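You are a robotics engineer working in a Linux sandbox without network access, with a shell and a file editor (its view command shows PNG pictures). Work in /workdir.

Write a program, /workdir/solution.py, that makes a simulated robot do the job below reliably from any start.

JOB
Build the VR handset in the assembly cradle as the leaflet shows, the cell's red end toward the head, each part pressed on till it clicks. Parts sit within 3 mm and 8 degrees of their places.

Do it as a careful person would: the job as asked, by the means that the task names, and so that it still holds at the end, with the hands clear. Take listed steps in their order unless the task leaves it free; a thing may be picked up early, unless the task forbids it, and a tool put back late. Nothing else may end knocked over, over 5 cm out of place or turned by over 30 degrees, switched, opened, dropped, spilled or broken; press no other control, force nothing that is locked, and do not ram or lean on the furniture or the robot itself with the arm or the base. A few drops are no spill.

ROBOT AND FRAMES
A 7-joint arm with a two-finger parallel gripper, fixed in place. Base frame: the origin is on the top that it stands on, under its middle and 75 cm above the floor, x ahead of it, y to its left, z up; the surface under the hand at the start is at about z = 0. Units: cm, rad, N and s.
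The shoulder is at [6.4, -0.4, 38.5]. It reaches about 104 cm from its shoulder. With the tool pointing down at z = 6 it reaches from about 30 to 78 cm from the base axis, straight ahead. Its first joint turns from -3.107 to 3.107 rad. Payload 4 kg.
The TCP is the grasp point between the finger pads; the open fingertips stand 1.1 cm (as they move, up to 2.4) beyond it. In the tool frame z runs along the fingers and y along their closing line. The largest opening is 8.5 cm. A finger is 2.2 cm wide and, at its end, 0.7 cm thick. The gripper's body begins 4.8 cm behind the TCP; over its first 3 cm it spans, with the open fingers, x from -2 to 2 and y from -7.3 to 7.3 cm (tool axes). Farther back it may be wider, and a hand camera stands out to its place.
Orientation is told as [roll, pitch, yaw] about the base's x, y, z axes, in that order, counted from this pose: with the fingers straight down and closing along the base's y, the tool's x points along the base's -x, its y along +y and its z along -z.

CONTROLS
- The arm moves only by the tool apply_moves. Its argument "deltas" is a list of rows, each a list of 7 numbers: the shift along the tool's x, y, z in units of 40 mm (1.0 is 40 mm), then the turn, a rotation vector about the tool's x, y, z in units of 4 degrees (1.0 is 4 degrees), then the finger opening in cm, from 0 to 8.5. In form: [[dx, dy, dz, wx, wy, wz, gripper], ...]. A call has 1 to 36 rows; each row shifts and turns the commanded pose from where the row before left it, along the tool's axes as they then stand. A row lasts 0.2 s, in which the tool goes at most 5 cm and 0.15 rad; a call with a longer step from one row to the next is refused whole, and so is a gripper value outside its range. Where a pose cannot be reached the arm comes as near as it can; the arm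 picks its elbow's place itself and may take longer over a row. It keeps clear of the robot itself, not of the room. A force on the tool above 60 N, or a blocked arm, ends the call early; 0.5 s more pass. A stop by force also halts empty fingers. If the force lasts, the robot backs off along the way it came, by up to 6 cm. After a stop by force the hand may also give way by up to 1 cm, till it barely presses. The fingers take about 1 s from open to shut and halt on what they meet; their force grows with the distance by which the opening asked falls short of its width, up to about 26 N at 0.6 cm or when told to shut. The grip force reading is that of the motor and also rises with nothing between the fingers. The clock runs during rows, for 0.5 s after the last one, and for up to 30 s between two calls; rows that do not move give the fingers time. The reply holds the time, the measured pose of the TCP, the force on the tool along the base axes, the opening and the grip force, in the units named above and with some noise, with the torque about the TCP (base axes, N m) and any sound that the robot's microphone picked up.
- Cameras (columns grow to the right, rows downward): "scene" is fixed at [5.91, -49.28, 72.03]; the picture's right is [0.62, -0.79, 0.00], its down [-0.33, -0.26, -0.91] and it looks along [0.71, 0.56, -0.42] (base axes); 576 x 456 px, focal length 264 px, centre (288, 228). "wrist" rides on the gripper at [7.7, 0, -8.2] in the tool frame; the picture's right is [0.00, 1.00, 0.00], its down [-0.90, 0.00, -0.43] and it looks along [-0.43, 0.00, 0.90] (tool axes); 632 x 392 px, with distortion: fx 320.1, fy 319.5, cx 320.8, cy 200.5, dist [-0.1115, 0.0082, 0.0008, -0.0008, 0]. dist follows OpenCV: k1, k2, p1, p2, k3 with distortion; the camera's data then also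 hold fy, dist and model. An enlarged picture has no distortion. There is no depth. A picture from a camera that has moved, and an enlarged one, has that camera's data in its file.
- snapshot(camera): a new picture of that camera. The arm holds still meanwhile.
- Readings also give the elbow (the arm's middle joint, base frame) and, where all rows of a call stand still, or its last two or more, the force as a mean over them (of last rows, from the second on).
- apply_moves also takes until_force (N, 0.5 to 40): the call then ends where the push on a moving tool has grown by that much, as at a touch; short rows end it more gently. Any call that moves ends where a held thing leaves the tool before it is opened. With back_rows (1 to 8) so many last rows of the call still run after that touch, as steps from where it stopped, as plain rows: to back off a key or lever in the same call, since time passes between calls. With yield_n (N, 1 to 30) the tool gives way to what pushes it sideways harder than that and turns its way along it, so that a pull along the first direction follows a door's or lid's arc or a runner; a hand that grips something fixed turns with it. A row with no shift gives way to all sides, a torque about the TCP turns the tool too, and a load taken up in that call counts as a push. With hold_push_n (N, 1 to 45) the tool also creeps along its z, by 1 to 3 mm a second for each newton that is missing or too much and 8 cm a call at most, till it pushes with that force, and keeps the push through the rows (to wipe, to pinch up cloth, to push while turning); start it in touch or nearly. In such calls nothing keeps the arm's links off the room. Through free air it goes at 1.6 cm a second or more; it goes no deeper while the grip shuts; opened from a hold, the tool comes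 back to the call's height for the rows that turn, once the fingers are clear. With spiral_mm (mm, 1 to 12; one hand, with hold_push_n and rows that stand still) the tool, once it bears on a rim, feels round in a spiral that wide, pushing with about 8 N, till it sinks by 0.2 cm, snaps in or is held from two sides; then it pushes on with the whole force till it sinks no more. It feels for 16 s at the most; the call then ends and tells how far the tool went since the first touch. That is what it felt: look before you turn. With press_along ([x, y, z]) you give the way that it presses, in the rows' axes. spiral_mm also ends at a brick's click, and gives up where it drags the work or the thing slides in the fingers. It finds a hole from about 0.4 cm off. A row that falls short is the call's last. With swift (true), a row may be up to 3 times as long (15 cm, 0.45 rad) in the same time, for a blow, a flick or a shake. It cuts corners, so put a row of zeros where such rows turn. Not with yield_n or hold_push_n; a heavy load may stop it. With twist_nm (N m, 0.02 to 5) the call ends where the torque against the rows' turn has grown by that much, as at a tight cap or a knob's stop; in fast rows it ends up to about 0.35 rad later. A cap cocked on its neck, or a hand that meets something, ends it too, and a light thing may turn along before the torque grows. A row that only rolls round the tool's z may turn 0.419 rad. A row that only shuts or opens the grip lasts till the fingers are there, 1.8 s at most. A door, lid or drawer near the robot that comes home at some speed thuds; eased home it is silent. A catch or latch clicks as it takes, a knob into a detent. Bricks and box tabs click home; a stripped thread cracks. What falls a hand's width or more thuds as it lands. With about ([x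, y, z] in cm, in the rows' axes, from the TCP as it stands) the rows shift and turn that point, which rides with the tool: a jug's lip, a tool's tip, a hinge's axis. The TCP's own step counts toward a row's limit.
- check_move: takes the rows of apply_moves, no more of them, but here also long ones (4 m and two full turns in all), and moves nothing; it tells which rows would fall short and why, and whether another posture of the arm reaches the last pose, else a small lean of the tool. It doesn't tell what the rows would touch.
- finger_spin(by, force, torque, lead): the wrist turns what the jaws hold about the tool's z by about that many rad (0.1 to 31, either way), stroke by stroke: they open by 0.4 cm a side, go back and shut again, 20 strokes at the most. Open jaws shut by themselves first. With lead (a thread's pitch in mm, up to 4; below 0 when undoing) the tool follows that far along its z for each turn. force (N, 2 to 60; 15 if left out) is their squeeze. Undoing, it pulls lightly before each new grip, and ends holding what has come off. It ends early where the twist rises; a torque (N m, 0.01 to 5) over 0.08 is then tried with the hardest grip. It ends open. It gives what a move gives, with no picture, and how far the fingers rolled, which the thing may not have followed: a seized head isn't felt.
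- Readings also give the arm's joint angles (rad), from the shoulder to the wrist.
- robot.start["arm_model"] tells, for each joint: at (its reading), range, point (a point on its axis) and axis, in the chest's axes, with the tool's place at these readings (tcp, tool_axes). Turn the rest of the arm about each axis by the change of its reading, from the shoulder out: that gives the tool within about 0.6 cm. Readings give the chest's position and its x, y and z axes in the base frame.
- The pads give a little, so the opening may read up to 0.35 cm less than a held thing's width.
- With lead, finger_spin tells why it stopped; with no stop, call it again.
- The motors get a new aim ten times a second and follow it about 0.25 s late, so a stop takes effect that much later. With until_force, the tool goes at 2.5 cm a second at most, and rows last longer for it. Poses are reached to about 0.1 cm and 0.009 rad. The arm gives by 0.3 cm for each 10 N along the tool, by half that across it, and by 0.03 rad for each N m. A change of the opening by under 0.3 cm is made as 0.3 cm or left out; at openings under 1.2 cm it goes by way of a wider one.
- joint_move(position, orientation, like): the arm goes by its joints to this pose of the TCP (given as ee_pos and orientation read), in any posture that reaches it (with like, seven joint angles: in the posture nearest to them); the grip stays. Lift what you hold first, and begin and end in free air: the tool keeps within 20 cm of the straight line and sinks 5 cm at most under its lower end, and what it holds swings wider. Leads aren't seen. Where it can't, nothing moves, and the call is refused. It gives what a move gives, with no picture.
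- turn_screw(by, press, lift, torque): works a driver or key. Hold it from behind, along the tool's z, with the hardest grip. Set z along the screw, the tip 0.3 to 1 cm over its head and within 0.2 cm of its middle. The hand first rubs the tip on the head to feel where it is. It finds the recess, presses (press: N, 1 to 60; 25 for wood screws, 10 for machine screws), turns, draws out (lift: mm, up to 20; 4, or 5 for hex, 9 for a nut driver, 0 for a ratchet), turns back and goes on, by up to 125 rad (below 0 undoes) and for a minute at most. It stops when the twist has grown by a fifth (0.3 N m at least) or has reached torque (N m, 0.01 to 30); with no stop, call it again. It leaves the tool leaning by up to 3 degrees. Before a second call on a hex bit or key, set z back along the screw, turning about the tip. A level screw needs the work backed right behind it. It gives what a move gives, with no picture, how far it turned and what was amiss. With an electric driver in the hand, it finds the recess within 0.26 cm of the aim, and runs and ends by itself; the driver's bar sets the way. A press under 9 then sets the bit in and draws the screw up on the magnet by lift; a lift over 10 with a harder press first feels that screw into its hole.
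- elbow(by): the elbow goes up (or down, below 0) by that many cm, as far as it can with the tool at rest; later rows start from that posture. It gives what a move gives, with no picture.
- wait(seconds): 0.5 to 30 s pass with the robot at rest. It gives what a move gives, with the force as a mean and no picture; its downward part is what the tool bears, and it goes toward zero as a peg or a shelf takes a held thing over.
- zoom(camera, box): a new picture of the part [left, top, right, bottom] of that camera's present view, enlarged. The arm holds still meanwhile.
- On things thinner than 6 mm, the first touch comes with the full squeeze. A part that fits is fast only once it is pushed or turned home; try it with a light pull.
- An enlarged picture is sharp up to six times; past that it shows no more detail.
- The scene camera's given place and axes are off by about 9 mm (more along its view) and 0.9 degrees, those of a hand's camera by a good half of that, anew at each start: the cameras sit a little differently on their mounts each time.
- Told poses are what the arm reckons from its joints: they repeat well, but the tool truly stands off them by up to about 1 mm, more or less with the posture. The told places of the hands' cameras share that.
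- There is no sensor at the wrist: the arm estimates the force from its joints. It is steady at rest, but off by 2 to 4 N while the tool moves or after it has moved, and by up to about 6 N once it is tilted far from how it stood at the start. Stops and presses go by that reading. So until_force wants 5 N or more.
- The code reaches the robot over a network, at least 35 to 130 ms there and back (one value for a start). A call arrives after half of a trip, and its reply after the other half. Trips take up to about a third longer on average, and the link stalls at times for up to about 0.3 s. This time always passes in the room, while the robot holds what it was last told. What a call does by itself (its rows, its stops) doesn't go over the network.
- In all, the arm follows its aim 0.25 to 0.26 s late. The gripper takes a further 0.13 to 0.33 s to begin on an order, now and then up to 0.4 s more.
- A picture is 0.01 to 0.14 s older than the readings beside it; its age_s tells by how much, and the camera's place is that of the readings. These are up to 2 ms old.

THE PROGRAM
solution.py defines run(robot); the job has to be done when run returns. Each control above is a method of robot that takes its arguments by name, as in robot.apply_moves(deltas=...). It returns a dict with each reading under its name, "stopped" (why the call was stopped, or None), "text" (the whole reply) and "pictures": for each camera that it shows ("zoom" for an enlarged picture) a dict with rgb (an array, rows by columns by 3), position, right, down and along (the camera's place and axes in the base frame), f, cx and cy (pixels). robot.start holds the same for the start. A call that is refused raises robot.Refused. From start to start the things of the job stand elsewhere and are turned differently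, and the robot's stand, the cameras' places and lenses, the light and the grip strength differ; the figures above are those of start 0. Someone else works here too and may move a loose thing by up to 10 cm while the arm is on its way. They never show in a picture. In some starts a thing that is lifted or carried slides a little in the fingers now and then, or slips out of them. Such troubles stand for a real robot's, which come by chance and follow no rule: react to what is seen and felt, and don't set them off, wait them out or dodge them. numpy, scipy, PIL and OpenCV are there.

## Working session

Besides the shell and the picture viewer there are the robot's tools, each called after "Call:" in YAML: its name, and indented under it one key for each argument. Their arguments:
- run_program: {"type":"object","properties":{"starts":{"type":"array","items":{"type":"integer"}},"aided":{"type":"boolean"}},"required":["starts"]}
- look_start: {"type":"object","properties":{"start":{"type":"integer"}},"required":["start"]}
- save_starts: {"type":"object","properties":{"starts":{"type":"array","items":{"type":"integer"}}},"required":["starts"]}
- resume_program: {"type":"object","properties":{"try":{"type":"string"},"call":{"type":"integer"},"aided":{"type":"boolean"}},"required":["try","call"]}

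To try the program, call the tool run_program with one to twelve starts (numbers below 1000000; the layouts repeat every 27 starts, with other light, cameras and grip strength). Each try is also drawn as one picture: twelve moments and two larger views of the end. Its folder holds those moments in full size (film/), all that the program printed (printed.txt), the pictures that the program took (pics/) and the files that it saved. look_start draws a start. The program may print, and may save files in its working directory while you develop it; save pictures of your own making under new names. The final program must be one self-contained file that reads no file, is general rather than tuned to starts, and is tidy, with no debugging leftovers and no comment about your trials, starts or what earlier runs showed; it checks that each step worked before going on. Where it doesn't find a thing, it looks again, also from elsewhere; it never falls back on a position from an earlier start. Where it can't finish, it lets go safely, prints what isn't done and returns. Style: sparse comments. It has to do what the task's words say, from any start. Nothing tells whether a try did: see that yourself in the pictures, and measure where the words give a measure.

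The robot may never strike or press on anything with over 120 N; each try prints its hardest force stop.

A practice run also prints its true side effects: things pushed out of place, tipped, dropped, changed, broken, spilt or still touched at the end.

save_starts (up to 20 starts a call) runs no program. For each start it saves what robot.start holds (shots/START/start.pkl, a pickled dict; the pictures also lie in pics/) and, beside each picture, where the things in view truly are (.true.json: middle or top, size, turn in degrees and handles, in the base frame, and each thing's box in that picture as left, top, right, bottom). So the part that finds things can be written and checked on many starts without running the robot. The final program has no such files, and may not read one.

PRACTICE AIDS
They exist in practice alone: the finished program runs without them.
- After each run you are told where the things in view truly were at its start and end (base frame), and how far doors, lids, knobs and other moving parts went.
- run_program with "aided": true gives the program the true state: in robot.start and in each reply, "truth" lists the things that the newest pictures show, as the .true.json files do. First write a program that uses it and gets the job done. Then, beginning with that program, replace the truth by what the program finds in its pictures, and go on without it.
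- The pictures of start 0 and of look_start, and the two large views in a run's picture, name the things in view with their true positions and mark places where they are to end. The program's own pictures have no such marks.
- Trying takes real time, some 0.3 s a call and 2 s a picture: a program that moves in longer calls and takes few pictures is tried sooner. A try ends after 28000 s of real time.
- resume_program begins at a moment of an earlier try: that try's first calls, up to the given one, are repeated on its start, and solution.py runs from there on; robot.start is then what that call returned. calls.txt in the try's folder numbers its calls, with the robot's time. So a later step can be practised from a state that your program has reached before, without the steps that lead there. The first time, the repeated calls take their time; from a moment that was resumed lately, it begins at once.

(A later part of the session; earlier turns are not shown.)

```bash
cd /workdir && cat src/c_view.py src/d_arm.py
```

```text
# ---------------------------------------------------------------- pictures

def sample(image, uv):
    uv = np.float32(uv)
    return cv2.remap(image, uv[..., 0], uv[..., 1], cv2.INTER_LINEAR, borderMode=cv2.BORDER_REPLICATE)


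class View:
    """An undistorted picture of the hand camera, with the tool's pose when it was taken."""

    def __init__(self, picture, tool, optics):
        self.rgb = np.float32(picture["rgb"])
        self.size = np.array(self.rgb.shape[1::-1])
        self.told_f = picture["f"]
        self.middle = np.array([picture["cx"], picture["cy"]]) - 0.5
        self.tool, self.optics = tool, optics
        self.smooth = cv2.GaussianBlur(self.rgb, (0, 0), 0.8)
        self.blockers = []

    @property
    def camera(self):
        return self.tool @ self.optics.mount

    @property
    def eye(self):
        return self.camera[:3, 3]

    @property
    def f(self):
        return self.told_f * self.optics.zoom

    def pixels(self, in_camera):
        return in_camera[..., :2] / np.maximum(in_camera[..., 2:], 0.1) * self.f + self.middle

    def project(self, points):
        return self.pixels(apply(inv(self.camera), points))

    def onto(self, uv, z):
        """Where the sight lines through these pixels meet the height z."""
        xy = (np.asarray(uv, float) - self.middle) / self.f
        rays = xy @ self.camera[:3, :2].T + self.camera[:3, 2]
        return self.eye + rays * ((z - self.eye[2]) / np.minimum(rays[..., 2:], -1e-3))

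    def inside(self, uv, margin=2):
        return ((uv > margin) & (uv < self.size - 1 - margin)).all(-1)

    def blocked(self, points, others=()):
        hidden = np.zeros(len(points), bool)
        for model, T, grow in [*self.blockers, *others]:
            back = inv(T)
            hidden |= model.hides(apply(back, self.eye), apply(back, points), grow)
        return hidden

    def expected(self, model, T, others=(), most=700):
        """The visible edge points of a model: in its own frame, in pixels, and their normals."""
        to_camera = inv(self.camera) @ T
        ids = model.outline(inv(to_camera)[:3, 3])
        ids = ids[self.inside(self.pixels(apply(to_camera, model.points[ids])))]
        ids = ids[~self.blocked(apply(T, model.points[ids]), others)]
        if len(ids) > most:
            ids = ids[np.linspace(0, len(ids) - 1, most).astype(int)]
        points = model.points[ids]
        placed = apply(to_camera, points)
        uv = self.pixels(placed)
        along = self.pixels(apply(to_camera, points + 0.01 * model.tangents[ids])) - uv
        keep = norm(along) * placed[:, 2] / self.f > 0.0025
        return points[keep], uv[keep], unit(along[keep])[:, ::-1] * (1, -1)

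    def edges_near(self, uv, normals, reach):
        """For each point, the offset along its normal to the likeliest edge, and that edge's strength."""
        half = int(reach) + 3
        offsets = np.arange(-half, half + 1.0)
        line = uv[:, None] + offsets[:, None] * normals[:, None]
        side = (normals[:, ::-1] * (1, -1))[:, None]
        profile = sum(sample(self.smooth, line + k * side) for k in (-2, 0, 2)) / 3
        slope = norm(profile[:, 2:] - profile[:, :-2])
        before, here, after = slope[:, :-2], slope[:, 1:-1], slope[:, 2:]
        ratio = here / (4 + 0.06 * profile[:, 2:-2].mean(2))
        strength = ratio ** 2 / (1 + ratio ** 2) * ((here >= before) & (here > after))
        best = (strength * ratio ** 0.25 * np.exp(-(offsets[2:-2] / reach) ** 2)).argmax(1)
        at = np.arange(len(uv)), best
        bend = np.maximum(2 * here[at] - before[at] - after[at], 1e-6)
        return offsets[2:-2][best] + np.clip((after[at] - before[at]) / (2 * bend), -0.5, 0.5), strength[at]

    def match(self, model, T, reach, others=()):
        """Pairs the model's visible edge points with picture edges at most `reach` cm away."""
        points, uv, normals = self.expected(model, T, others)
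        if len(points) < 8:
            return None
        pixels = max(1.5, reach * self.f / norm(T[:3, 3] - self.eye))
        offsets, strength = self.edges_near(uv, normals, pixels)
        return Match(self, points, uv + offsets[:, None] * normals, normals, strength, pixels)


class Match:
    def __init__(self, view, points, found, normals, strength, reach):
        self.view, self.points, self.found, self.normals, self.strength = view, points, found, normals, strength
        self.scale = max(0.7, reach / 2.5)

    def misses(self, to_camera, zoom=1.0):
        uv = self.view.pixels(apply(to_camera, self.points) * (zoom, zoom, 1))
        return ((uv - self.found) * self.normals).sum(1) / self.scale


def robust_fit(misses, strength, x, spread):
    """Gauss-Newton steps on edge misses, with x drawn toward zero as its spread says."""
    for _ in range(3):
        r = misses(x)
        J = np.array([(misses(x + 1e-5 * e) - r) / 1e-5 for e in np.eye(len(x))]).T
        w = 0.4 * (strength / (1 + r * r)) ** 2
        prior = 1 / np.square(spread)
        x = x - np.linalg.solve(J.T @ (J * w[:, None]) + np.diag(prior), J.T @ (w * r) + prior * x)
    return x


def refine(views, model, start, spread, reaches=(0.3, 0.2, 0.12, 0.08, 0.06), others=(), axes=np.eye(4)):
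    """Fits a model's pose to the pictures. Returns it with the share of its edges that were found."""
    pivot = axes.copy()
    pivot[:3, 3] = apply(start, model.centre)
    rest = inv(pivot) @ start

    def moved(x):
        return pivot @ pose(x[:3], x[3:]) @ rest

    def misses(x):
        T = moved(x)
        return np.concatenate([m.misses(inv(m.view.camera) @ T) for m in matches])

    x = np.zeros(6)
    for reach in reaches:
        matches = [m for m in (view.match(model, moved(x), reach, others) for view in views) if m]
        if not matches:
            return start, 0.0
        strength = np.concatenate([m.strength for m in matches])
        x = robust_fit(misses, strength, x, spread)
    return moved(x), float(np.mean(np.minimum(1.5 * strength, 1) / (1 + misses(x) ** 4)))


# ---------------------------------------------------------------- the robot

FLIP = np.diag([-1.0, 1.0, -1.0, 1.0])
OPEN = 8.5
HAND_LENGTH = 30.95
STIFFNESS = 22


class Setback(Exception):
    """A step went wrong in a way that a new look and another try may mend."""


def down(x=0.0, y=0.0, z=0.0, yaw=0.0):
    return flat(x, y, z, yaw) @ FLIP


def raised(T, height):
    return flat(z=height) @ T


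def fingertip(width):
    """How far the fingertips stand beyond the TCP at this opening."""
    return math.sqrt(5.71 ** 2 - (width / 2 - 0.58) ** 2) - 3.284


def finger_solids(width):
    y, z = width / 2, fingertip(width)
    outlines = [(1.1, [(y, z), (y + 0.72, z), (y + 0.72, z - 3.75), (y, z - 3.75)]),
                (0.75, [(y + 0.7, z - 0.55), (y + 1.35, z - 0.55), (y + 2.2, z - 4), (y + 0.7, z - 4)]),
                (1.4, [(y + 0.2, z - 3.7), (y + 1.6, z - 3.4), (y + 3.1, z - 4.4), (6.5 + width / 20, -6.3 - width / 5),
                       (6.3, -7.6 - width / 4.5), (3, -9.3), (y + 0.2, z - 5)]),
                (2.0, [(y + 0.1, z - 4.1), (y + 1.3, z - 4.1), (2, -8.7), (0.7, -8.7)])]
    return [Solid(None, [(x, side * a, b) for a, b in outline for x in (-half, half)], edges=False)
            for half, outline in outlines for side in (1, -1)]


@functools.cache
def finger_model(width):
    return Model(finger_solids(width), step=0.8)


@functools.cache
def hand_model(width):
    camera = [(x, y, z) for x, z in ((3.7, -12.9), (3.7, -11.6), (6.3, -9), (8.8, -7.9), (9.9, -10.3), (7.5, -11.6))
              for y in (-1.35, 1.35)]
    body = [prism(circle(3.85, -10.1, n=16), -24), prism(circle(4.8, -24, n=12), -35), box(-2, 2, -4.1, 4.1, -10.1, -4.8),
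            box(0, 7.9, -4.6, 4.6, -16.9, -14), box(-5.5, -3, -1.65, 1.65, -12.1, -8.2), camera]
    return Model(finger_solids(width) + [Solid(None, piece, edges=False) for piece in body], step=0.8)


class Arm:
    """Sends rows, and keeps count of the commanded pose from which they start."""

    def __init__(self, robot):
        self.robot = robot
        joints = np.array(robot.start["arm_model"]["point"]) + robot.start["chest position"]
        self.axis = joints[0, :2]
        self.shoulder = np.r_[self.axis, joints[1, 2]]
        self.grip = OPEN
        self.clicked = False
        self.read(robot.start)
        self.aim = self.tool

    def read(self, reply):
        self.tool = pose(reply["ee_pos"], Rotation.from_euler("xyz", reply["orientation"]).as_rotvec()) @ FLIP
        self.joints = np.array(reply["joint angles"])
        self.width = reply["gripper_width"]
        self.clicked |= "snap" in (reply.get("heard") or "")
        self.stopped = reply["stopped"]

    def polar(self, T):
        """Reach, bearing, height, the hand's spin against the bearing, and its lean."""
        x, y = T[:2, 3] - self.axis
        bearing = math.atan2(y, x)
        upright = T @ FLIP
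        lean = unit(np.cross((0, 0, 1), upright[:3, 2])) * tilt(upright)
        spin = wrap(heading(pose(turn=-lean) @ upright) - bearing - pi)
        return np.r_[math.hypot(x, y), bearing, T[2, 3], spin, apply(flat(yaw=-bearing), lean)[:2]]

    def cartesian(self, polar):
        reach, bearing, z, spin, *lean = polar
        return flat(*self.axis, z, bearing) @ pose((reach, 0, 0), (*lean, 0)) @ down(yaw=spin + pi)

    def strain(self, T):
        """How awkward a pose is for the arm: 0 at ease, infinite where it can't be reached."""
        reach, bearing, _, spin, *_ = self.polar(T)
        wrist = apply(T, (0, 0, -HAND_LENGTH)) - self.shoulder
        stretch = norm(wrist)
        if not (24.5 < stretch < 72.3 and abs(spin) < 2.9 and abs(bearing) < 2.2 and norm(wrist[:2]) > 18):
            return math.inf
        return (max(abs(spin) - 1.7, 0) ** 2 + max(stretch - 69, 27 - stretch, 0) ** 2 / 5
                + 0.05 * abs(spin))

    def way(self, start, goal, step=4.0):
        """Poses from start to goal, round the base and within the wrist's range."""
        a, b = self.polar(start), self.polar(goal)
        if abs(a[3] - self.polar(self.aim)[3]) < 0.5 and a[3] * self.joints[6] < -4:
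            a[3] += math.copysign(2 * pi, self.joints[6])
        d = b - a
        length = norm((d[0], d[1] * max(a[0], b[0]), d[2]))
        turn = abs(d[1] + d[3]) + norm(d[4:]) + abs(d[1]) * max(norm(a[4:]), norm(b[4:]))
        n = math.ceil(max(length / step, turn / 0.135, 0.5))
        return [self.cartesian(a + d * k / n) for k in range(1, n + 1)]

    def send(self, poses, **options):
        """Follows the poses, one a row. Tells whether the arm got through all of them."""
        for first in range(0, len(poses), 36):
            chunk = poses[first:first + 36]
            steps = [twist(inv(a) @ b) for a, b in zip([self.aim] + chunk, chunk)]
            rows = [[*(s[:3] / 4).tolist(), *(np.degrees(s[3:]) / 4).tolist(), float(self.grip)] for s in steps]
            self.read(self.robot.apply_moves(deltas=rows, **options))
            if self.stopped:
                self.aim = self.tool
                return False
            self.aim = chunk[-1]
        return True

    def go(self, *goals, step=4.0):
        """Moves through free air, with a pause at each goal."""
        legs = [self.way(a, b, step) for a, b in zip((self.aim, *goals), goals)]
        if not self.send([T for leg in legs for T in leg + leg[-1:]]):
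            raise Setback(self.stopped)
        error = twist(inv(self.aim) @ self.tool)
        if norm(error[:3]) > 0.8 or norm(error[3:]) > 0.06:
            self.aim = self.tool
            raise Setback("the arm fell short of a pose")
        slack = np.repeat((0.06, 0.006), 3)
        error -= 0.8 * np.clip(error, -slack, slack)
        self.aim = self.aim @ pose(error[:3], error[3:])

    def feel(self, goal, force=6, step=0.2):
        """Creeps straight toward the goal until something is touched. Returns the way that was left."""
        left = goal[:3, 3] - self.aim[:3, 3]
        slow = pose(-unit(left) * min(norm(left), 1.2)) @ goal
        self.send(self.way(self.aim, slow, 0.5) + self.way(slow, goal, step), until_force=force)
        return norm(goal[:3, 3] - self.tool[:3, 3])

        self.grip = min(opening, OPEN)
        self.send([self.aim])

    def raise_elbow(self):
        if abs(self.joints[2]) > 0.6:
            self.read(self.robot.elbow(by=25))
            self.aim = self.tool


class Camera:
    """The hand camera, whose true place on its mount is worked out from pictures of the cradle."""

    def __init__(self, arm):
        self.arm = arm
        self.lens = arm.robot.snapshot(camera="wrist")["pictures"]["wrist"]
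        self.size = np.array(self.lens["rgb"].shape[1::-1])
        axes = np.column_stack([self.lens[axis] for axis in ("right", "down", "along")])
        self.told = inv(arm.tool) @ pose(self.lens["position"], Rotation.from_matrix(axes).as_rotvec())
        self.mount, self.zoom = self.told, 1.0
        self.desk = np.median(self.lens["rgb"], axis=(0, 1))

    def pixels(self, tool, points):
        seen = apply(inv(tool @ self.mount), points)
        xy = np.clip(seen[:, :2] / np.maximum(seen[:, 2:], 1), -1.3, 1.3)
        r2 = (xy ** 2).sum(1, keepdims=True)
        k1, k2 = self.lens["dist"][:2]
        return xy * (1 + k1 * r2 + k2 * r2 * r2) * self.lens["f"] + (self.lens["cx"], self.lens["cy"])

    def shoot(self, points=None):
        """A picture enlarged to these points, or of the whole view."""
        low, high = np.zeros(2), self.size
        if points is not None:
            uv = np.clip(self.pixels(self.arm.tool, points), 0, self.size)
            span = self.size * np.clip(((np.ptp(uv, axis=0) + 12) / self.size).max(), 1 / 6, 1)
            low = np.clip((uv.min(0) + uv.max(0) - span) / 2, 0, self.size - span)
            high = low + span
        picture = self.arm.robot.zoom(camera="wrist", box=[int(v) for v in (*low, *high)])["pictures"]["zoom"]
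        view = View(picture, self.arm.tool, self)
        view.blockers.append((finger_model(round(self.arm.width, 1)), self.arm.tool, 0.08))
        return view

    def calibrate(self, views, model, start):
        """Fits the mount and the lens together with the pose of a thing seen from several sides."""
        def unpack(x):
            return self.told @ pose(x[:3], x[3:6]), 1 + x[6], start @ flat(*x[7:])

        def misses(x):
            mount, zoom, T = unpack(x)
            return np.concatenate([m.misses(inv(m.view.tool @ mount) @ T, zoom / self.zoom) for m in matches])

        x = np.zeros(11)
        spread = [0.5] * 3 + [0.01] * 3 + [0.005, 2, 2, 0.01, 0.1]
        loose = [settle(view, model, start)[1] for view in views]
        for reach in (0.1, 0.1, 0.06, 0.04, 0.03):
            matches = [m for m in (view.match(model, T, reach) for view, T in zip(views, loose)) if m]
            for softness in (100, 10, 3, 1) if not x.any() else (1,):
                x = robust_fit(lambda y: misses(y) / softness, np.concatenate([m.strength for m in matches]), x, spread)
            self.mount, self.zoom, T = unpack(x)
            loose = [T] * len(views)
        return T
```

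```bash
cd /workdir && cat src/e_search.py src/f_desk.py
```

```text
# ---------------------------------------------------------------- finding things

# Ranges of brightness, of red over green and of blue over green, as logarithms against the desk's.
COLOURS = {
    "pale": ((-0.35, 1), (-0.2, 0), (0.06, 0.2)), "shade": ((-0.7, 1), (-0.2, 0), (0.06, 0.2)),
    "black": ((-3, -0.7), (-0.45, 0.1), (-0.1, 0.3)), "hole": ((-3, -0.4), (-0.25, 0.05), (-0.05, 0.25)),
    "metal": ((-0.7, 1), (-0.25, 0), (0.04, 0.5)), "slate": ((-0.75, -0.1), (-0.25, -0.05), (0.06, 0.25)),
    "green": ((-1, -0.1), (-1, -0.2), (-0.4, -0.04)), "teal": ((-0.9, 0), (-1.2, -0.25), (0.02, 0.2)),
    "red": ((-1.5, -0.3), (0.35, 1.5), (-0.08, 0.15)), "orange": ((-1.2, 0.2), (0.25, 0.9), (-1.2, -0.25)),
    "stripe": ((-0.6, 0.3), (-0.8, -0.18), (0.04, 0.25)), "wood": ((-0.8, 0.2), (0.06, 0.3), (-0.5, -0.12)),
    "paper": ((-0.5, 1), (-0.2, 0), (0.03, 0.2)), "grey": ((-0.4, 0.6), (-0.2, 0), (0.04, 0.2)),
    "blue": ((-2, 0), (-1.5, -0.15), (0.35, 1.5)),
}


def ramp(x, zero, one):
    return np.clip((x - zero) / (one - zero), 0, 1)


def likeness(colour, rgb, desk):
    """How well each row of pixels passes for the named colour."""
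    r, g, b = np.moveaxis(np.log((rgb + 6) / (desk + 6)), -1, 0)
    share = 1
    for value, (low, high), soft in zip((g, r - g, b - g), COLOURS[colour], (0.3, 0.08, 0.05)):
        share = share * ramp(value, low - soft, low) * ramp(value, high + soft, high)
    return 0.15 + 0.85 * ramp(share.mean(-1), 0, 0.6)


def resemblance(view, model, T, others=()):
    """Rates how much of the model is in sight at this pose, and whether its colours are right."""
    eye = apply(inv(T), view.eye)

    def in_sight(points):
        points = apply(T, points)
        uv = view.project(points[~view.blocked(points, others)])
        return uv[view.inside(uv)]

    outline = model.points[model.outline(eye)]
    score = ramp(len(in_sight(outline)) / min(len(outline), 350), 0.1, 0.45)
    for colour, skin in model.skin.items():
        uv = in_sight(skin[~model.hides(eye, skin)])
        if len(uv) > 3:
            score *= likeness(colour, sample(view.smooth, uv[None]), view.optics.desk)[0]
    return score


def best_fit(views, model, starts, spread, reaches=(0.3, 0.2, 0.12, 0.08, 0.06), others=(), axes=np.eye(4)):
    """Refines from each start. Returns the best rating, from 0 to 1, and its pose."""
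    fits = [(0.0, None)]
    for start in starts:
        T, support = refine(views, model, start, spread, reaches, others, axes)
        fits.append((support * max(resemblance(view, model, T, others) for view in views), T))
    return max(fits[::-1], key=lambda fit: fit[0])


def nudged(T, by):
    return [T] + [pose(shift) @ T for shift in circle(by, 0, n=4)]


class Ground:
    """A patch of a level plane redrawn from above, over which outlines are slid."""

    def __init__(self, view, frame, half, others=(), level=1.2):
        self.view, self.level = view, level
        native = view.f / norm(frame[:3, 3] - view.eye)
        self.scale = min(native, 14)
        self.extent = 2 * np.array(half, float)
        self.frame = flat(*frame[:2, 3], level, heading(frame)) @ flat(-half[0], -half[1])
        source = cv2.GaussianBlur(view.rgb, (0, 0), 0.6 * native / self.scale)
        self.rgb = sample(source, view.project(self.grid(self.scale)))
        coarse = self.grid(2)
        seen = view.inside(view.project(coarse)) & ~view.blocked(coarse.reshape(-1, 3), others).reshape(coarse.shape[:2])
        self.seen = cv2.resize(np.float32(seen), self.rgb.shape[1::-1]) > 0.8
        shades = np.log(self.rgb + 25)
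        slope = (cv2.Sobel(shades, -1, 1, 0) + 1j * cv2.Sobel(shades, -1, 0, 1)) / 8
        power = (abs(slope) ** 2).mean(2)
        edges = (slope ** 2).mean(2) / (power + 0.014 ** 2) * (0.4 + 0.6 * power / (power + 0.05 ** 2)) * self.seen
        self.edges = np.float32(np.dstack([edges.real, edges.imag, abs(edges)]))

    def cells(self, scale):
        return np.ceil(self.extent * scale).astype(int)

    def grid(self, scale):
        x, y = np.meshgrid(*[(np.arange(n) + 0.5) / n * e for n, e in zip(self.cells(scale), self.extent)])
        return apply(self.frame, np.dstack([x, y, 0 * x]))

    def search(self, model, stances, turns, most=4):
        """The likeliest poses of the model, among these stances turned about the vertical."""
        cells = self.cells(min(np.clip(15 / model.radius, 2.5, 9), self.scale))
        scale = cells / self.extent
        field = cv2.GaussianBlur(cv2.resize(self.edges, cells, interpolation=cv2.INTER_AREA), (0, 0), 0.8)
        field = (field[..., 0] + 1j * field[..., 1]) / (field[..., 2] + 0.35 * scale[0] / self.scale)
        shape = [fft.next_fast_len(int(n + model.radius * scale[0])) for n in field.shape]
        spectrum = fft.fft2(np.complex64(field), shape)
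        eye = apply(inv(self.frame), self.view.eye)
        fine = np.array(self.rgb.shape[1::-1]) / self.extent

        def cast(points):
            return eye[:2] + (points - eye)[:, :2] * eye[2] / (eye[2] - points[:, 2:]) - self.extent / 2

        found = []
        for stance, turn in zip(stances, turns):
            for yaw in np.linspace(0, turn, int(turn * model.radius * scale[0] / 1.9) + 1, endpoint=False):
                T = flat(*self.extent / 2, -self.level, yaw) @ stance
                own_eye = apply(inv(T), eye)
                ids = model.outline(own_eye)
                ids = ids[apply(T, model.points[ids])[:, 2] < 5]
                at = cast(apply(T, model.points[ids]))
                along = (cast(apply(T, model.points[ids] + 0.01 * model.tangents[ids])) - at) @ (100, 100j)
                stamp = np.zeros(shape, np.complex64)
                np.add.at(stamp, tuple((np.rint(at * scale).astype(int)[:, ::-1] % shape).T), -along ** 2)
                fit = fft.ifft2(spectrum * fft.fft2(stamp).conj()).real[:cells[1], :cells[0]]
                fit /= max((abs(along) ** 2).sum(), 40)
                rows, columns = np.nonzero((fit > 0.1) & (fit == cv2.dilate(fit, np.ones((5, 5)))))
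                if not len(rows):
                    continue
                best = np.argsort(-fit[rows, columns])[:150]
                places, score = (np.c_[columns, rows][best] + 0.5) / scale, fit[rows, columns][best]
                for colour, skin in model.skin.items():
                    skin = apply(T, skin[~model.hides(own_eye, skin)])
                    skin = skin[skin[:, 2] < 9]
                    if len(skin) > 3:
                        rgb = sample(self.rgb, (places[:, None] + cast(skin)) * fine - 0.5)
                        score = score * likeness(colour, rgb, self.view.optics.desk)
                found += [(score[k], flat(*places[k], -self.level, yaw) @ stance) for k in np.argsort(-score)[:most]]
        kept = []
        for score, T in sorted(found, key=lambda item: -item[0]):
            if len(kept) < most and all(norm(apply(T, model.corners) - apply(K, model.corners)).max() > 1.5 for _, K in kept):
                kept.append((score, T))
        return [(score, self.frame @ T) for score, T in kept]


def settle(view, model, guess):
    """The pose of a thing whose turn is known, but whose place may be some centimetres off."""
    ground = Ground(view, guess, (model.radius + 3, model.radius + 3))
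    starts = [guess] + [T for z in (-0.9, 0, 0.9) for _, T in ground.search(model, [flat(z=z)], [0], 1)]
    return best_fit([view], model, starts, (1, 1, 0.8, 0.012, 0.012, 0.05), (0.5, 0.35, 0.25, 0.15, 0.1, 0.08))


def desk_colour(view, cradle):
    ring = np.vstack([circle(r, 0, n=60) * (1, 0.55, 1) for r in (12, 13, 14, 15)])
    return np.median(sample(view.smooth, view.project(apply(cradle, ring))[None])[0], axis=0)


# ---------------------------------------------------------------- what is on the desk

LYING = (0.5, 0.5, 0.02, 0.002, 0.002, 0.15)
LEANING = (0.5, 0.5, 0.5, 0.2, 0.2, 0.2)


class Thing:
    """Something with a shape, which looks the same again after a turn by `period`."""

    def __init__(self, name, shape, step, period=2 * pi, margin=0.06):
        self.name, self.shape, self.period, self.margin = name, shape, period, margin
        self.model = Model(*shape(), step)
        self.pose = None

    @property
    def middle(self):
        return apply(self.pose, self.model.centre)


@dataclass
class Grip:
    """Where the fingertips go on a part. A grip that isn't firm only serves to move the part."""
    x: float
    y: float
    z: float
    yaw: float
    width: float
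    cost: float = 0.0
    firm: bool = True


class Part(Thing):
    """A part with its seat in the cradle, the force of its click, its grips and its spots to press on."""

    def __init__(self, name, shape, step, period, seat, click, grips, tops, falls=()):
        super().__init__(name, shape, step, period)
        self.seat, self.click, self.grips, self.tops = flat(*seat), click, grips, tops
        self.stances = [grounded(self.model, pose(turn=(0, pitch, 0)) @ pose(-self.model.centre)) for pitch in (0, *falls)]
        self.rolls = shape is cell_shape
        self.sure = self.fitted = False
        self.views = []

    def tidy(self, T):
        """The plainest of the poses that look alike."""
        if self.rolls:
            return T @ pose(self.model.centre, (-math.atan2(T[2, 1], T[2, 2]), 0, 0)) @ pose(-self.model.centre)
        if self.period == 0 and tilt(T) > 0.1:
            return T @ flat(yaw=math.atan2(T[2, 1], T[2, 0]))
        return T

    def stiffen(self, spread):
        """The spread for a fit, less the turn that a round part doesn't show."""
        return spread if self.period else (*spread[:5], 0.001)

    def alike(self, T):
        return [T @ flat(yaw=yaw) for yaw in np.arange(0, 6.28, self.period or pi / 4)]


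def round_grips(z, width, count, shifts=(0,), firm=9):
    return [Grip(s * math.cos(yaw), s * math.sin(yaw), z, yaw, width, s * s, abs(s) < firm)
            for yaw in np.arange(count) * pi / count for s in shifts]


def handset_parts():
    """The parts in the leaflet's order."""
    def key(name, y):
        return Part(name, key_shape, 0.12, pi / 2, (-3.55, y, 2.4), 11, round_grips(0.9, 1.3, 2, (0, 0.45, -0.45)),
                    round_grips(1.9, 0, 2), (pi / 2, pi))

    return [
        Part("lower shell", shell_shape, 0.2, 2 * pi, (0, 0, 0.6), 0,
             [Grip(-0.3, 0, 0.6, 0, 3.6), Grip(-2.75, 0, 1.0, 0, 5.8, 0.5), Grip(2.5, 0, 0.5, 0, 3.6, 1),
              Grip(-4.65, 0, 0.4, 0, 5.8, 1, False), Grip(5, 0, 0.3, 0, 3.6, 3, False)], [], (pi,)),
        Part("circuit board", board_shape, 0.2, 2 * pi, (-4.65, 0, 1.8), 14,
             [Grip(1.1, 0, 0.65, 0, 2.7), Grip(1.1, 0, 0.65, pi / 2, 0.7, 1, False)], [Grip(-0.6, 0, 0.46, pi / 2, 0)]),
        Part("stick module", module_shape, 0.12, pi / 2, (-5.65, 0, 2.02), 18, round_grips(0.45, 1.6, 2, (0, 0.45, -0.45)),
             round_grips(2.39, 0, 2), (pi / 2,)),
        key("first key", 1), key("second key", -1),
        Part("face plate", plate_shape, 0.2, 2 * pi, (-4.65, 0, 1.9), 21, round_grips(0.7, 5.8, 2, (0, 1.4, -1.4), 1),
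             [Grip(0, 0, 1.8, 0, 4.1)], (pi,)),
        Part("thumb cap", cap_shape, 0.12, 0, (-5.65, 0, 3.85), 11, round_grips(0.7, 1.8, 6), round_grips(1.56, 0, 2),
             (1.15, pi / 2, pi)),
        Part("cell", cell_shape, 0.2, 2 * pi, (2.75, 0, 1.45), 7,
             [Grip(x, 0, 0.45, 0, 1.38, abs(x), abs(x) < 1.1) for x in (0, 1, -1, 1.8, -1.8)], [Grip(0, 0, 1.38, 0, 0)]),
        Part("battery cover", cover_shape, 0.2, 2 * pi, (2.93, 0, 1.87), 19,
             [Grip(x, 0, 0.65, 0, 3.6, abs(x), abs(x) < 1.1) for x in (0, 1, -1, 2.5, -2.5)], round_grips(1.47, 0, 2), (pi,)),
    ]


class Desk:
    """What is known of the things on the desk, and the room that they leave the hand."""

    def __init__(self):
        self.parts = handset_parts()
        self.cradle = Thing("cradle", cradle_shape, 0.3)
        self.rest = Thing("parts rest", rest_shape, 0.3, margin=0.15)
        self.pedestal = Thing("pedestal", pedestal_shape, 1, margin=0.8)
        self.pedestal.pose = np.eye(4)
        self.fixtures = [Thing("leaflet", leaflet_shape, 0.4, 0.7, 0.7), Thing("binders", binders_shape, 0.4, 0.3, 0.7),
                         Thing("stand", stand_shape, 0.4, 0, 0.6)]

    def things(self, but=()):
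        known = (self.pedestal, *self.fixtures, self.cradle, self.rest, *self.parts)
        return [thing for thing in known if thing.pose is not None and thing not in but]

    def screens(self):
        """The tall things, which may hide others."""
        return [(thing.model, thing.pose, 0.3) for thing in self.things([self.cradle, self.rest, *self.parts])]

    def room(self, model, T, but=()):
        """For each thing near the model, the room that is left beyond its margin; None stands for the desk top."""
        gaps = {thing: gap(model, T, thing.model, thing.pose) - thing.margin for thing in self.things(but)}
        return {**gaps, None: lowest(model, T) - 0.1}

    def map_fixtures(self, views):
        frame = self.cradle.pose
        for thing in self.fixtures:
            others, starts = self.screens(), []
            level = thing.model.points[:, 2].min() + 1.2
            for view, aside in itertools.product(views, (-22, 0, 22)):
                tile = frame @ flat(apply(inv(frame), view.eye)[0] + aside, 10)
                ground = Ground(view, tile, (max(thing.model.half[0] + 8, 24), 30), others, level)
                starts += [T for _, T in ground.search(thing.model, [flat(yaw=-thing.period / 2)], [thing.period], 2)]
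            rating, T = best_fit(views, thing.model, starts, (2, 2, *LYING[2:]), (2, 1.5, 1, 0.6, 0.4, 0.25), others)
            thing.pose = T if rating > 0.38 else None

    def recognise(self, view, thing, near, stances):
        """The best rating and pose of a thing lying about there."""
        others = self.screens()
        ground = Ground(view, flat(*near), [thing.model.radius + 1.8] * 2, others)
        starts = [T for stance in stances for _, T in ground.search(thing.model, [stance], [self.turn(thing, stance)], 2)]
        return best_fit([view], thing.model, starts, LYING, (0.4, 0.3, 0.2, 0.12, 0.08), others)

    def triangulate(self, views, part, starts):
        """The best rating and pose of a part that may lean or lie on something, seen from several sides."""
        model, others, reaches = part.model, self.screens(), (0.5, 0.35, 0.25, 0.18, 0.12, 0.1)
        tips = [np.eye(4)] + [pose(turn=turn) for turn in circle(0.3, 0, n=4)]
        leaning = [pose(apply(T, model.centre)) @ tip @ pose(-apply(T, model.centre)) @ T for T in starts for tip in tips]
        rating, T = best_fit(views, model, leaning, LEANING, reaches, others)
        level = best_fit(views, model, [grounded(model, start) for start in starts], LYING, reaches, others)
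        return level if level[0] > rating - 0.08 and self.lies_free(part, level[1], -0.15) else (
            rating, raised(T, max(-lowest(model, T), 0)))

    def height_at(self, point, radius):
        """How high the low things within this radius of a point reach."""
        wires = np.vstack([apply(thing.pose, thing.model.wires) for thing in self.things([self.pedestal, *self.fixtures])])
        return wires[norm((wires - point)[:, :2]) < radius + 4, 2].max(initial=0)

    @staticmethod
    def turn(thing, stance):
        return thing.period if abs(stance[2, 2]) > 0.99 else 2 * pi

    def sightings(self, grounds, thing, stances):
        """Where the thing seems to lie in these patches, best first."""
        turns = [self.turn(thing, stance) for stance in stances]
        rough = [(score, ground.view, T) for ground in grounds for score, T in ground.search(thing.model, stances, turns, 4)]
        rough = sorted(rough, key=lambda item: -item[0])[:8]
        fits = [self.recognise(view, thing, apply(T, thing.model.centre), stances)
                for score, view, T in rough if score > max(0.05, 0.3 * rough[0][0])]
        fits = [(rating * (0.6 if self.taken(thing, T) else 1), T) for rating, T in fits if rating > 0.1]
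        return sorted((fit for fit in fits if not self.is_twin(thing, fit[1])), key=lambda fit: -fit[0])

    def taken(self, thing, T):
        """Whether a small thing at this pose would lie inside another."""
        middle = apply(T, [thing.model.centre])
        return thing.model.radius < 2 and any(
            (abs(apply(inv(other.pose), middle) - other.model.centre) < other.model.half + (0, 0, 1)).all()
            for other in self.things([thing, *self.fixtures, self.pedestal]))

    def is_twin(self, thing, T):
        middle = apply(T, thing.model.centre)
        return any(other.shape is thing.shape and norm((other.middle - middle)[:2]) < 1.1 for other in self.things([thing]))

    def map_parts(self, grounds):
        for thing in sorted([self.rest, *self.parts], key=lambda thing: -thing.model.radius):
            for rating, T in self.sightings(grounds, thing, [np.eye(4)])[:1]:
                thing.pose, thing.sure = T, rating > 0.45
        for part in self.parts:
            part.sure = part.sure and self.lies_free(part, part.pose)

    def lies_free(self, part, T, least=0.2):
        return all(room > least for thing, room in self.room(part.model, T, [part, *self.fixtures]).items() if thing)

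    def assembly(self):
        """One model of all that has been fitted, in the cradle's frame; at first, the bare cradle."""
        solids, loops = [], []
        for part in self.parts:
            if part.fitted:
                own_solids, own_loops = part.shape()
                solids += [Solid(None, apply(part.seat, solid.points), edges=solid.edges) for solid in own_solids]
                loops += [apply(part.seat, loop) for loop in own_loops]
        return Model(solids, loops, 0.15) if solids else self.cradle.model
```

```bash
cd /workdir && cat src/g_plan.py
```

```text
# ---------------------------------------------------------------- planning

HOVER = 3.0
ENTRY = 0.45
LEANS = (0, 0.1, -0.1, 0.2, -0.2, 0.35, -0.35, 0.5, -0.5, 0.62, -0.62, 0.78, -0.78, 0.95, -0.95)
VARIANTS = [(0, 0, 0), (0, 0, 0.2), (0.13, 0, 0), (-0.13, 0, 0), (0, 0.25, 0), (0, -0.25, 0), (0, 0.5, 0), (0, -0.5, 0)]
PARKING_COST = 6
BLOCKER_COST = 10


def backed(tool):
    """The pose from which the hand comes in along its fingers."""
    return tool @ flat(z=3.6 / min(tool[2, 2], -0.6))


@dataclass
class Grasp:
    """A tool pose on a part, the part's pose in the hand once it is squeezed, and its width before and after."""
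    tool: np.ndarray
    held: np.ndarray
    span: float
    width: float
    firm: bool
    cost: float


@dataclass
class Move:
    """A way to take a part to its seat or to a free spot."""
    part: Part
    grasp: Grasp
    opening: float
    target: np.ndarray
    fits: bool
    blockers: set
    cost: float


class Planner:
    def __init__(self, arm, desk):
        self.arm, self.desk = arm, desk
        self.failed = []

    def effort(self, tool):
        """The arm's strain, and more for a pose at which something has gone wrong before."""
        misses = [twist(inv(T) @ tool) for T in self.failed]
        return self.arm.strain(tool) + 2 * sum(norm(miss[:3]) < 1.5 and norm(miss[3:]) < 0.15 for miss in misses)

    def crowding(self, bodies, but=(), touch_desk=False):
        """The cost of the tight room round these bodies, and the loose parts that are in their way."""
        cost, blockers = 0.0, set()
        for model, T in bodies:
            for thing, room in self.desk.room(model, T, but).items():
                loose = thing in self.desk.parts and not thing.fitted
                if room < 0 and loose:
                    blockers.add(thing)
                elif room < 0 and (thing or not touch_desk):
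                    return math.inf, blockers
                elif thing:
                    cost = max(cost, 1.5 * ramp(room, 1.8 if thing.margin > 0.5 else 0.4, 0) ** 2)
        return cost + BLOCKER_COST * len(blockers), blockers

    def approach(self, part, tool, width, opening):
        """The cost of coming in to this pose and shutting or opening the fingers there."""
        hand, start = hand_model(round(opening, 1)), backed(tool)
        half_way = pose((start - tool)[:3, 3] / 2) @ tool
        return self.crowding([(hand, tool), (hand_model(round(width, 1)), tool), (hand, half_way), (hand, start)], [part])

    def grasps(self, part):
        """The grasps of the part that the arm can reach, cheapest first."""
        found, upright = [], tilt(part.pose) < 0.75
        for grip, half_turn in itertools.product(part.grips, (0, pi)):
            frame = part.pose @ flat(grip.x, grip.y, grip.z, grip.yaw + half_turn)
            if not upright:
                if abs(frame[2, 1]) > 0.25:
                    continue
                middle = apply(part.pose, (grip.x, grip.y, part.model.centre[2]))
                frame = flat(*middle[:2], lowest(part.model, part.pose) + 0.2, math.atan2(-frame[0, 1], frame[1, 1]))
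            for lean, (roll, skew, lift) in itertools.product(LEANS, VARIANTS):
                edge = 1.1 * np.clip(lean / 0.9, -1, 1)
                height = lift + (1.1 - abs(edge)) * abs(math.sin(lean)) + abs(roll) * grip.width / 4
                if abs(lean) > 0.3 and upright and part.shape is not board_shape:
                    height += 0.22 - grip.z
                square_on = pose((0, 0, height), (0, lean, 0)) @ down(-edge, 0, fingertip(grip.width))
                tool = frame @ pose(turn=(roll, 0, skew)) @ square_on
                cost = grip.cost + 3 * abs(lean) + 2 * tilt(tool @ FLIP) ** 2 + 25 * abs(roll) + 8 * abs(skew) + 6 * lift
                span = min(grip.width / math.cos(skew) + 2.2 * abs(math.tan(skew)), 2 * norm(part.model.half[:2]))
                firm = grip.firm and upright and abs(lean) < 0.3 and not roll and not skew
                if not skew or part.period:
                    found.append(Grasp(tool, inv(frame @ square_on) @ part.pose, span, grip.width, firm,
                                       cost + max(self.effort(tool), self.effort(backed(tool)))))
        return sorted((grasp for grasp in found if grasp.cost < math.inf), key=lambda grasp: grasp.cost)

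    def seating(self, part, held, width):
        """The cheapest way to seat a part that is held so: cost, the part's pose and what is in the way."""
        best = math.inf, None, set()
        for target in part.alike(self.desk.cradle.pose @ part.seat):
            tool = raised(target, 0.8 * part.rolls) @ inv(held)
            cost = self.effort(raised(tool, HOVER))
            if cost < best[0]:
                tight, blockers = self.approach(part, tool, width, width + 0.7)
                if cost + tight < best[0]:
                    best = cost + tight, target, blockers
        return best

    def pressing(self, part, seat):
        """The tool pose and opening with which the fingertips rest on top of the seated part."""
        options = []
        for top, half_turn in itertools.product(part.tops, (0, pi)):
            tool = seat @ down(top.x, top.y, top.z + fingertip(top.width), top.yaw + half_turn)
            turn = abs(self.arm.polar(tool)[3] - self.arm.polar(self.arm.aim)[3])
            options.append((self.effort(tool) + turn + self.approach(part, tool, top.width, top.width)[0], tool, top.width))
        cost, tool, opening = min(options, key=lambda option: option[0])
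        if cost >= BLOCKER_COST:
            raise Setback(f"no room to press on the {part.name}")
        return tool, opening

    def free_spots(self, part):
        """Places in front of the cradle to put a part down, roomiest and nearest first."""
        spots = apply(self.desk.cradle.pose, [(x, y, 1) for x in range(-24, 25, 2) for y in range(-24, -7, 2)])
        room = np.min([thing.model.distance(apply(inv(thing.pose), spots + (0, 0, z))) - 7 * thing.margin
                       for thing in self.desk.things([part]) for z in (0, 8)], axis=0) - part.model.radius
        reach = norm(spots[:, :2] - self.arm.axis)
        cost = np.maximum(5 - room, 0) ** 2 + np.maximum(abs(reach - 47) - 10, 0) + 0.1 * norm(spots - part.middle)
        return [spots[k] for k in np.argsort(cost)[:9:4] if room[k] > 0.5]

    def parking(self, part, held, width, spots):
        """The cheapest way to put down a part that is held so: upright, or else on its side."""
        poses = [np.eye(4)]
        if held[2, 2] > 0.1:
            pitch = math.atan2(held[0, 2], held[2, 2])
            poses = [FLIP @ pose(turn=(0, side - pitch, 0)) @ held for side in (pi / 2, -pi / 2)]
        options = []
        for (rank, spot), T, yaw in itertools.product(enumerate(spots), poses, np.arange(8) * pi / 4):
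            T = flat(yaw=heading(self.desk.cradle.pose) + yaw) @ T
            target = grounded(part.model, pose(spot - apply(T, part.model.centre)) @ T)
            tool = raised(target @ inv(held), 0.15)
            if tilt(tool @ FLIP) < 1.1:
                options.append((self.effort(tool) + 0.5 * rank + 0.3 * abs(wrap(yaw)), target, tool))
        for cost, target, tool in sorted(options, key=lambda option: option[0])[:10]:
            cost += self.approach(part, tool, width, width + 1.2)[0] + tilt(tool @ FLIP) ** 2
            if cost < BLOCKER_COST:
                return cost + PARKING_COST * (1 + (tilt(target) > 0.5)), target, set()
        return math.inf, None, set()

    def move(self, part, fit=True):
        """The cheapest move of the part: to its seat if that is asked and one grasp does it, else to a free spot."""
        best, spots = None, self.free_spots(part)
        for grasp in self.grasps(part):
            may_fit, limit = fit and grasp.firm, best.cost if best else math.inf
            if grasp.cost + (0 if may_fit else PARKING_COST) >= limit:
                continue
            ways = [(*self.approach(part, grasp.tool, grasp.width, grasp.span + slack), slack) for slack in (1.5, 0.7)]
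            tight, blockers, slack = min(ways, key=lambda way: way[0] - way[2])
            cost = grasp.cost + tight + 1.5 - slack
            if cost >= limit:
                continue
            end = seat = self.seating(part, grasp.held, grasp.width) if may_fit else (math.inf, None, set())
            if seat[0] > PARKING_COST and not seat[2] and cost + PARKING_COST < limit:
                end = min(seat, self.parking(part, grasp.held, grasp.width, spots), key=lambda way: way[0])
            if cost + end[0] < limit:
                best = Move(part, grasp, grasp.span + slack, end[1], end is seat, blockers | end[2], cost + end[0])
        return best

    def burdens(self, part):
        """The loose parts that lie on this one, or where the handset is to be."""
        shell = self.desk.parts[0]
        loose = [other for other in self.desk.things([part]) if other in self.desk.parts and not other.fitted]
        seats = [raised(self.desk.cradle.pose @ shell.seat, z) for z in (0, 1.5, 3)]
        return [other for other in loose
                if min(gap(shell.model, T, other.model, other.pose) for T in seats) < 0.4
                or min(gap(part.model, raised(part.pose, z), other.model, other.pose) for z in (0.6, 1.2)) < -0.04
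                and other.middle[2] > other.model.centre[2] + 0.3]

    def is_clear(self, poses, bodies, ends, but):
        for tool in poses:
            spare = min(0.12 * norm(ends - tool[:3, 3]).min(), 1.0)
            if self.arm.strain(tool) == math.inf and spare > 0.5:
                return False
            for model, offset in bodies:
                if min(self.desk.room(model, tool @ offset, but).values()) < spare - 0.15:
                    return False
        return True

    def route(self, goal, opening, part=None, held=None):
        """Waypoints on a low, free way to the goal, or None."""
        start = self.arm.aim
        ends = np.array([start[:3, 3], goal[:3, 3]])
        bodies = [(hand_model(round(opening, 1)), np.eye(4))] + ([(part.model, held)] if part else [])

        def clear(a, b):
            return self.is_clear(self.arm.way(a, b, 2)[:-1], bodies, ends, [part])

        @functools.cache
        def exit_clear(end, k):
            return clear((start, goal)[end], shifts[k] @ (start, goal)[end])

        rise = abs(ends[1, 2] - ends[0, 2])
        shifts = [flat(z=z) for z in (0, 2, 4, 7, 12, 20, 30, 40, rise)]
        shifts += [pose(point) for r, z in ((5, 0), (6, 4), (14, 5), (14, 30)) for point in circle(r, z, n=8)]
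        pairs = sorted(itertools.product(range(len(shifts)), repeat=2), key=lambda pair: (
            1.2 * sum(norm(shifts[k][:3, 3]) for k in pair)
            + norm(ends[0] - ends[1] + (shifts[pair[0]] - shifts[pair[1]])[:3, 3])))
        open_pairs = (pair for pair in pairs if exit_clear(0, pair[0]) and exit_clear(1, pair[1]))
        for tries, (a, b) in enumerate(open_pairs):
            if (tries < 30 or a == b or tries % 7 == 0) and clear(shifts[a] @ start, shifts[b] @ goal):
                return [shifts[a] @ start] * bool(a) + [shifts[b] @ goal] * bool(b) + [goal]
        return None

    def vantages(self, point, radius, earlier=()):
        """Tool poses that show a patch of the desk, best first, from another side than the earlier eyes."""
        eye = np.array([7.7, 0, -8.2])
        ring = np.vstack([point, circle(min(radius, 3), 0, n=6) + point, circle(radius, 0, n=6) + point])
        spin = self.arm.polar(self.arm.aim)[3]
        options = []
        for yaw, lean, far in itertools.product(np.arange(12) * pi / 6, (0, 0.3, -0.3, 0.6, -0.6), (1, 1.5)):
            aim = eye + far * max(18, radius / 0.36) * np.array([-0.225, 0, 0.974])
            tool = flat(*point, yaw) @ pose(turn=(0, lean, 0)) @ FLIP @ pose(-aim)
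            cost = self.effort(tool) + abs(lean) + far + 0.25 * abs(self.arm.polar(tool)[3] - spin)
            if cost < math.inf:
                at = apply(tool, eye)
                cost += 8 * sum(model.hides(apply(inv(T), at), apply(inv(T), ring)).mean() for model, T, _ in self.desk.screens())
                cost += 5 * sum(ramp(norm(unit(at - point) - unit(other - point)), 0.55, 0.2) for other in earlier)
                options.append((cost, tool))
        for _, tool in sorted(options, key=lambda option: option[0]):
            if min(self.desk.room(hand_model(OPEN), tool).values()) > 1:
                yield tool
```

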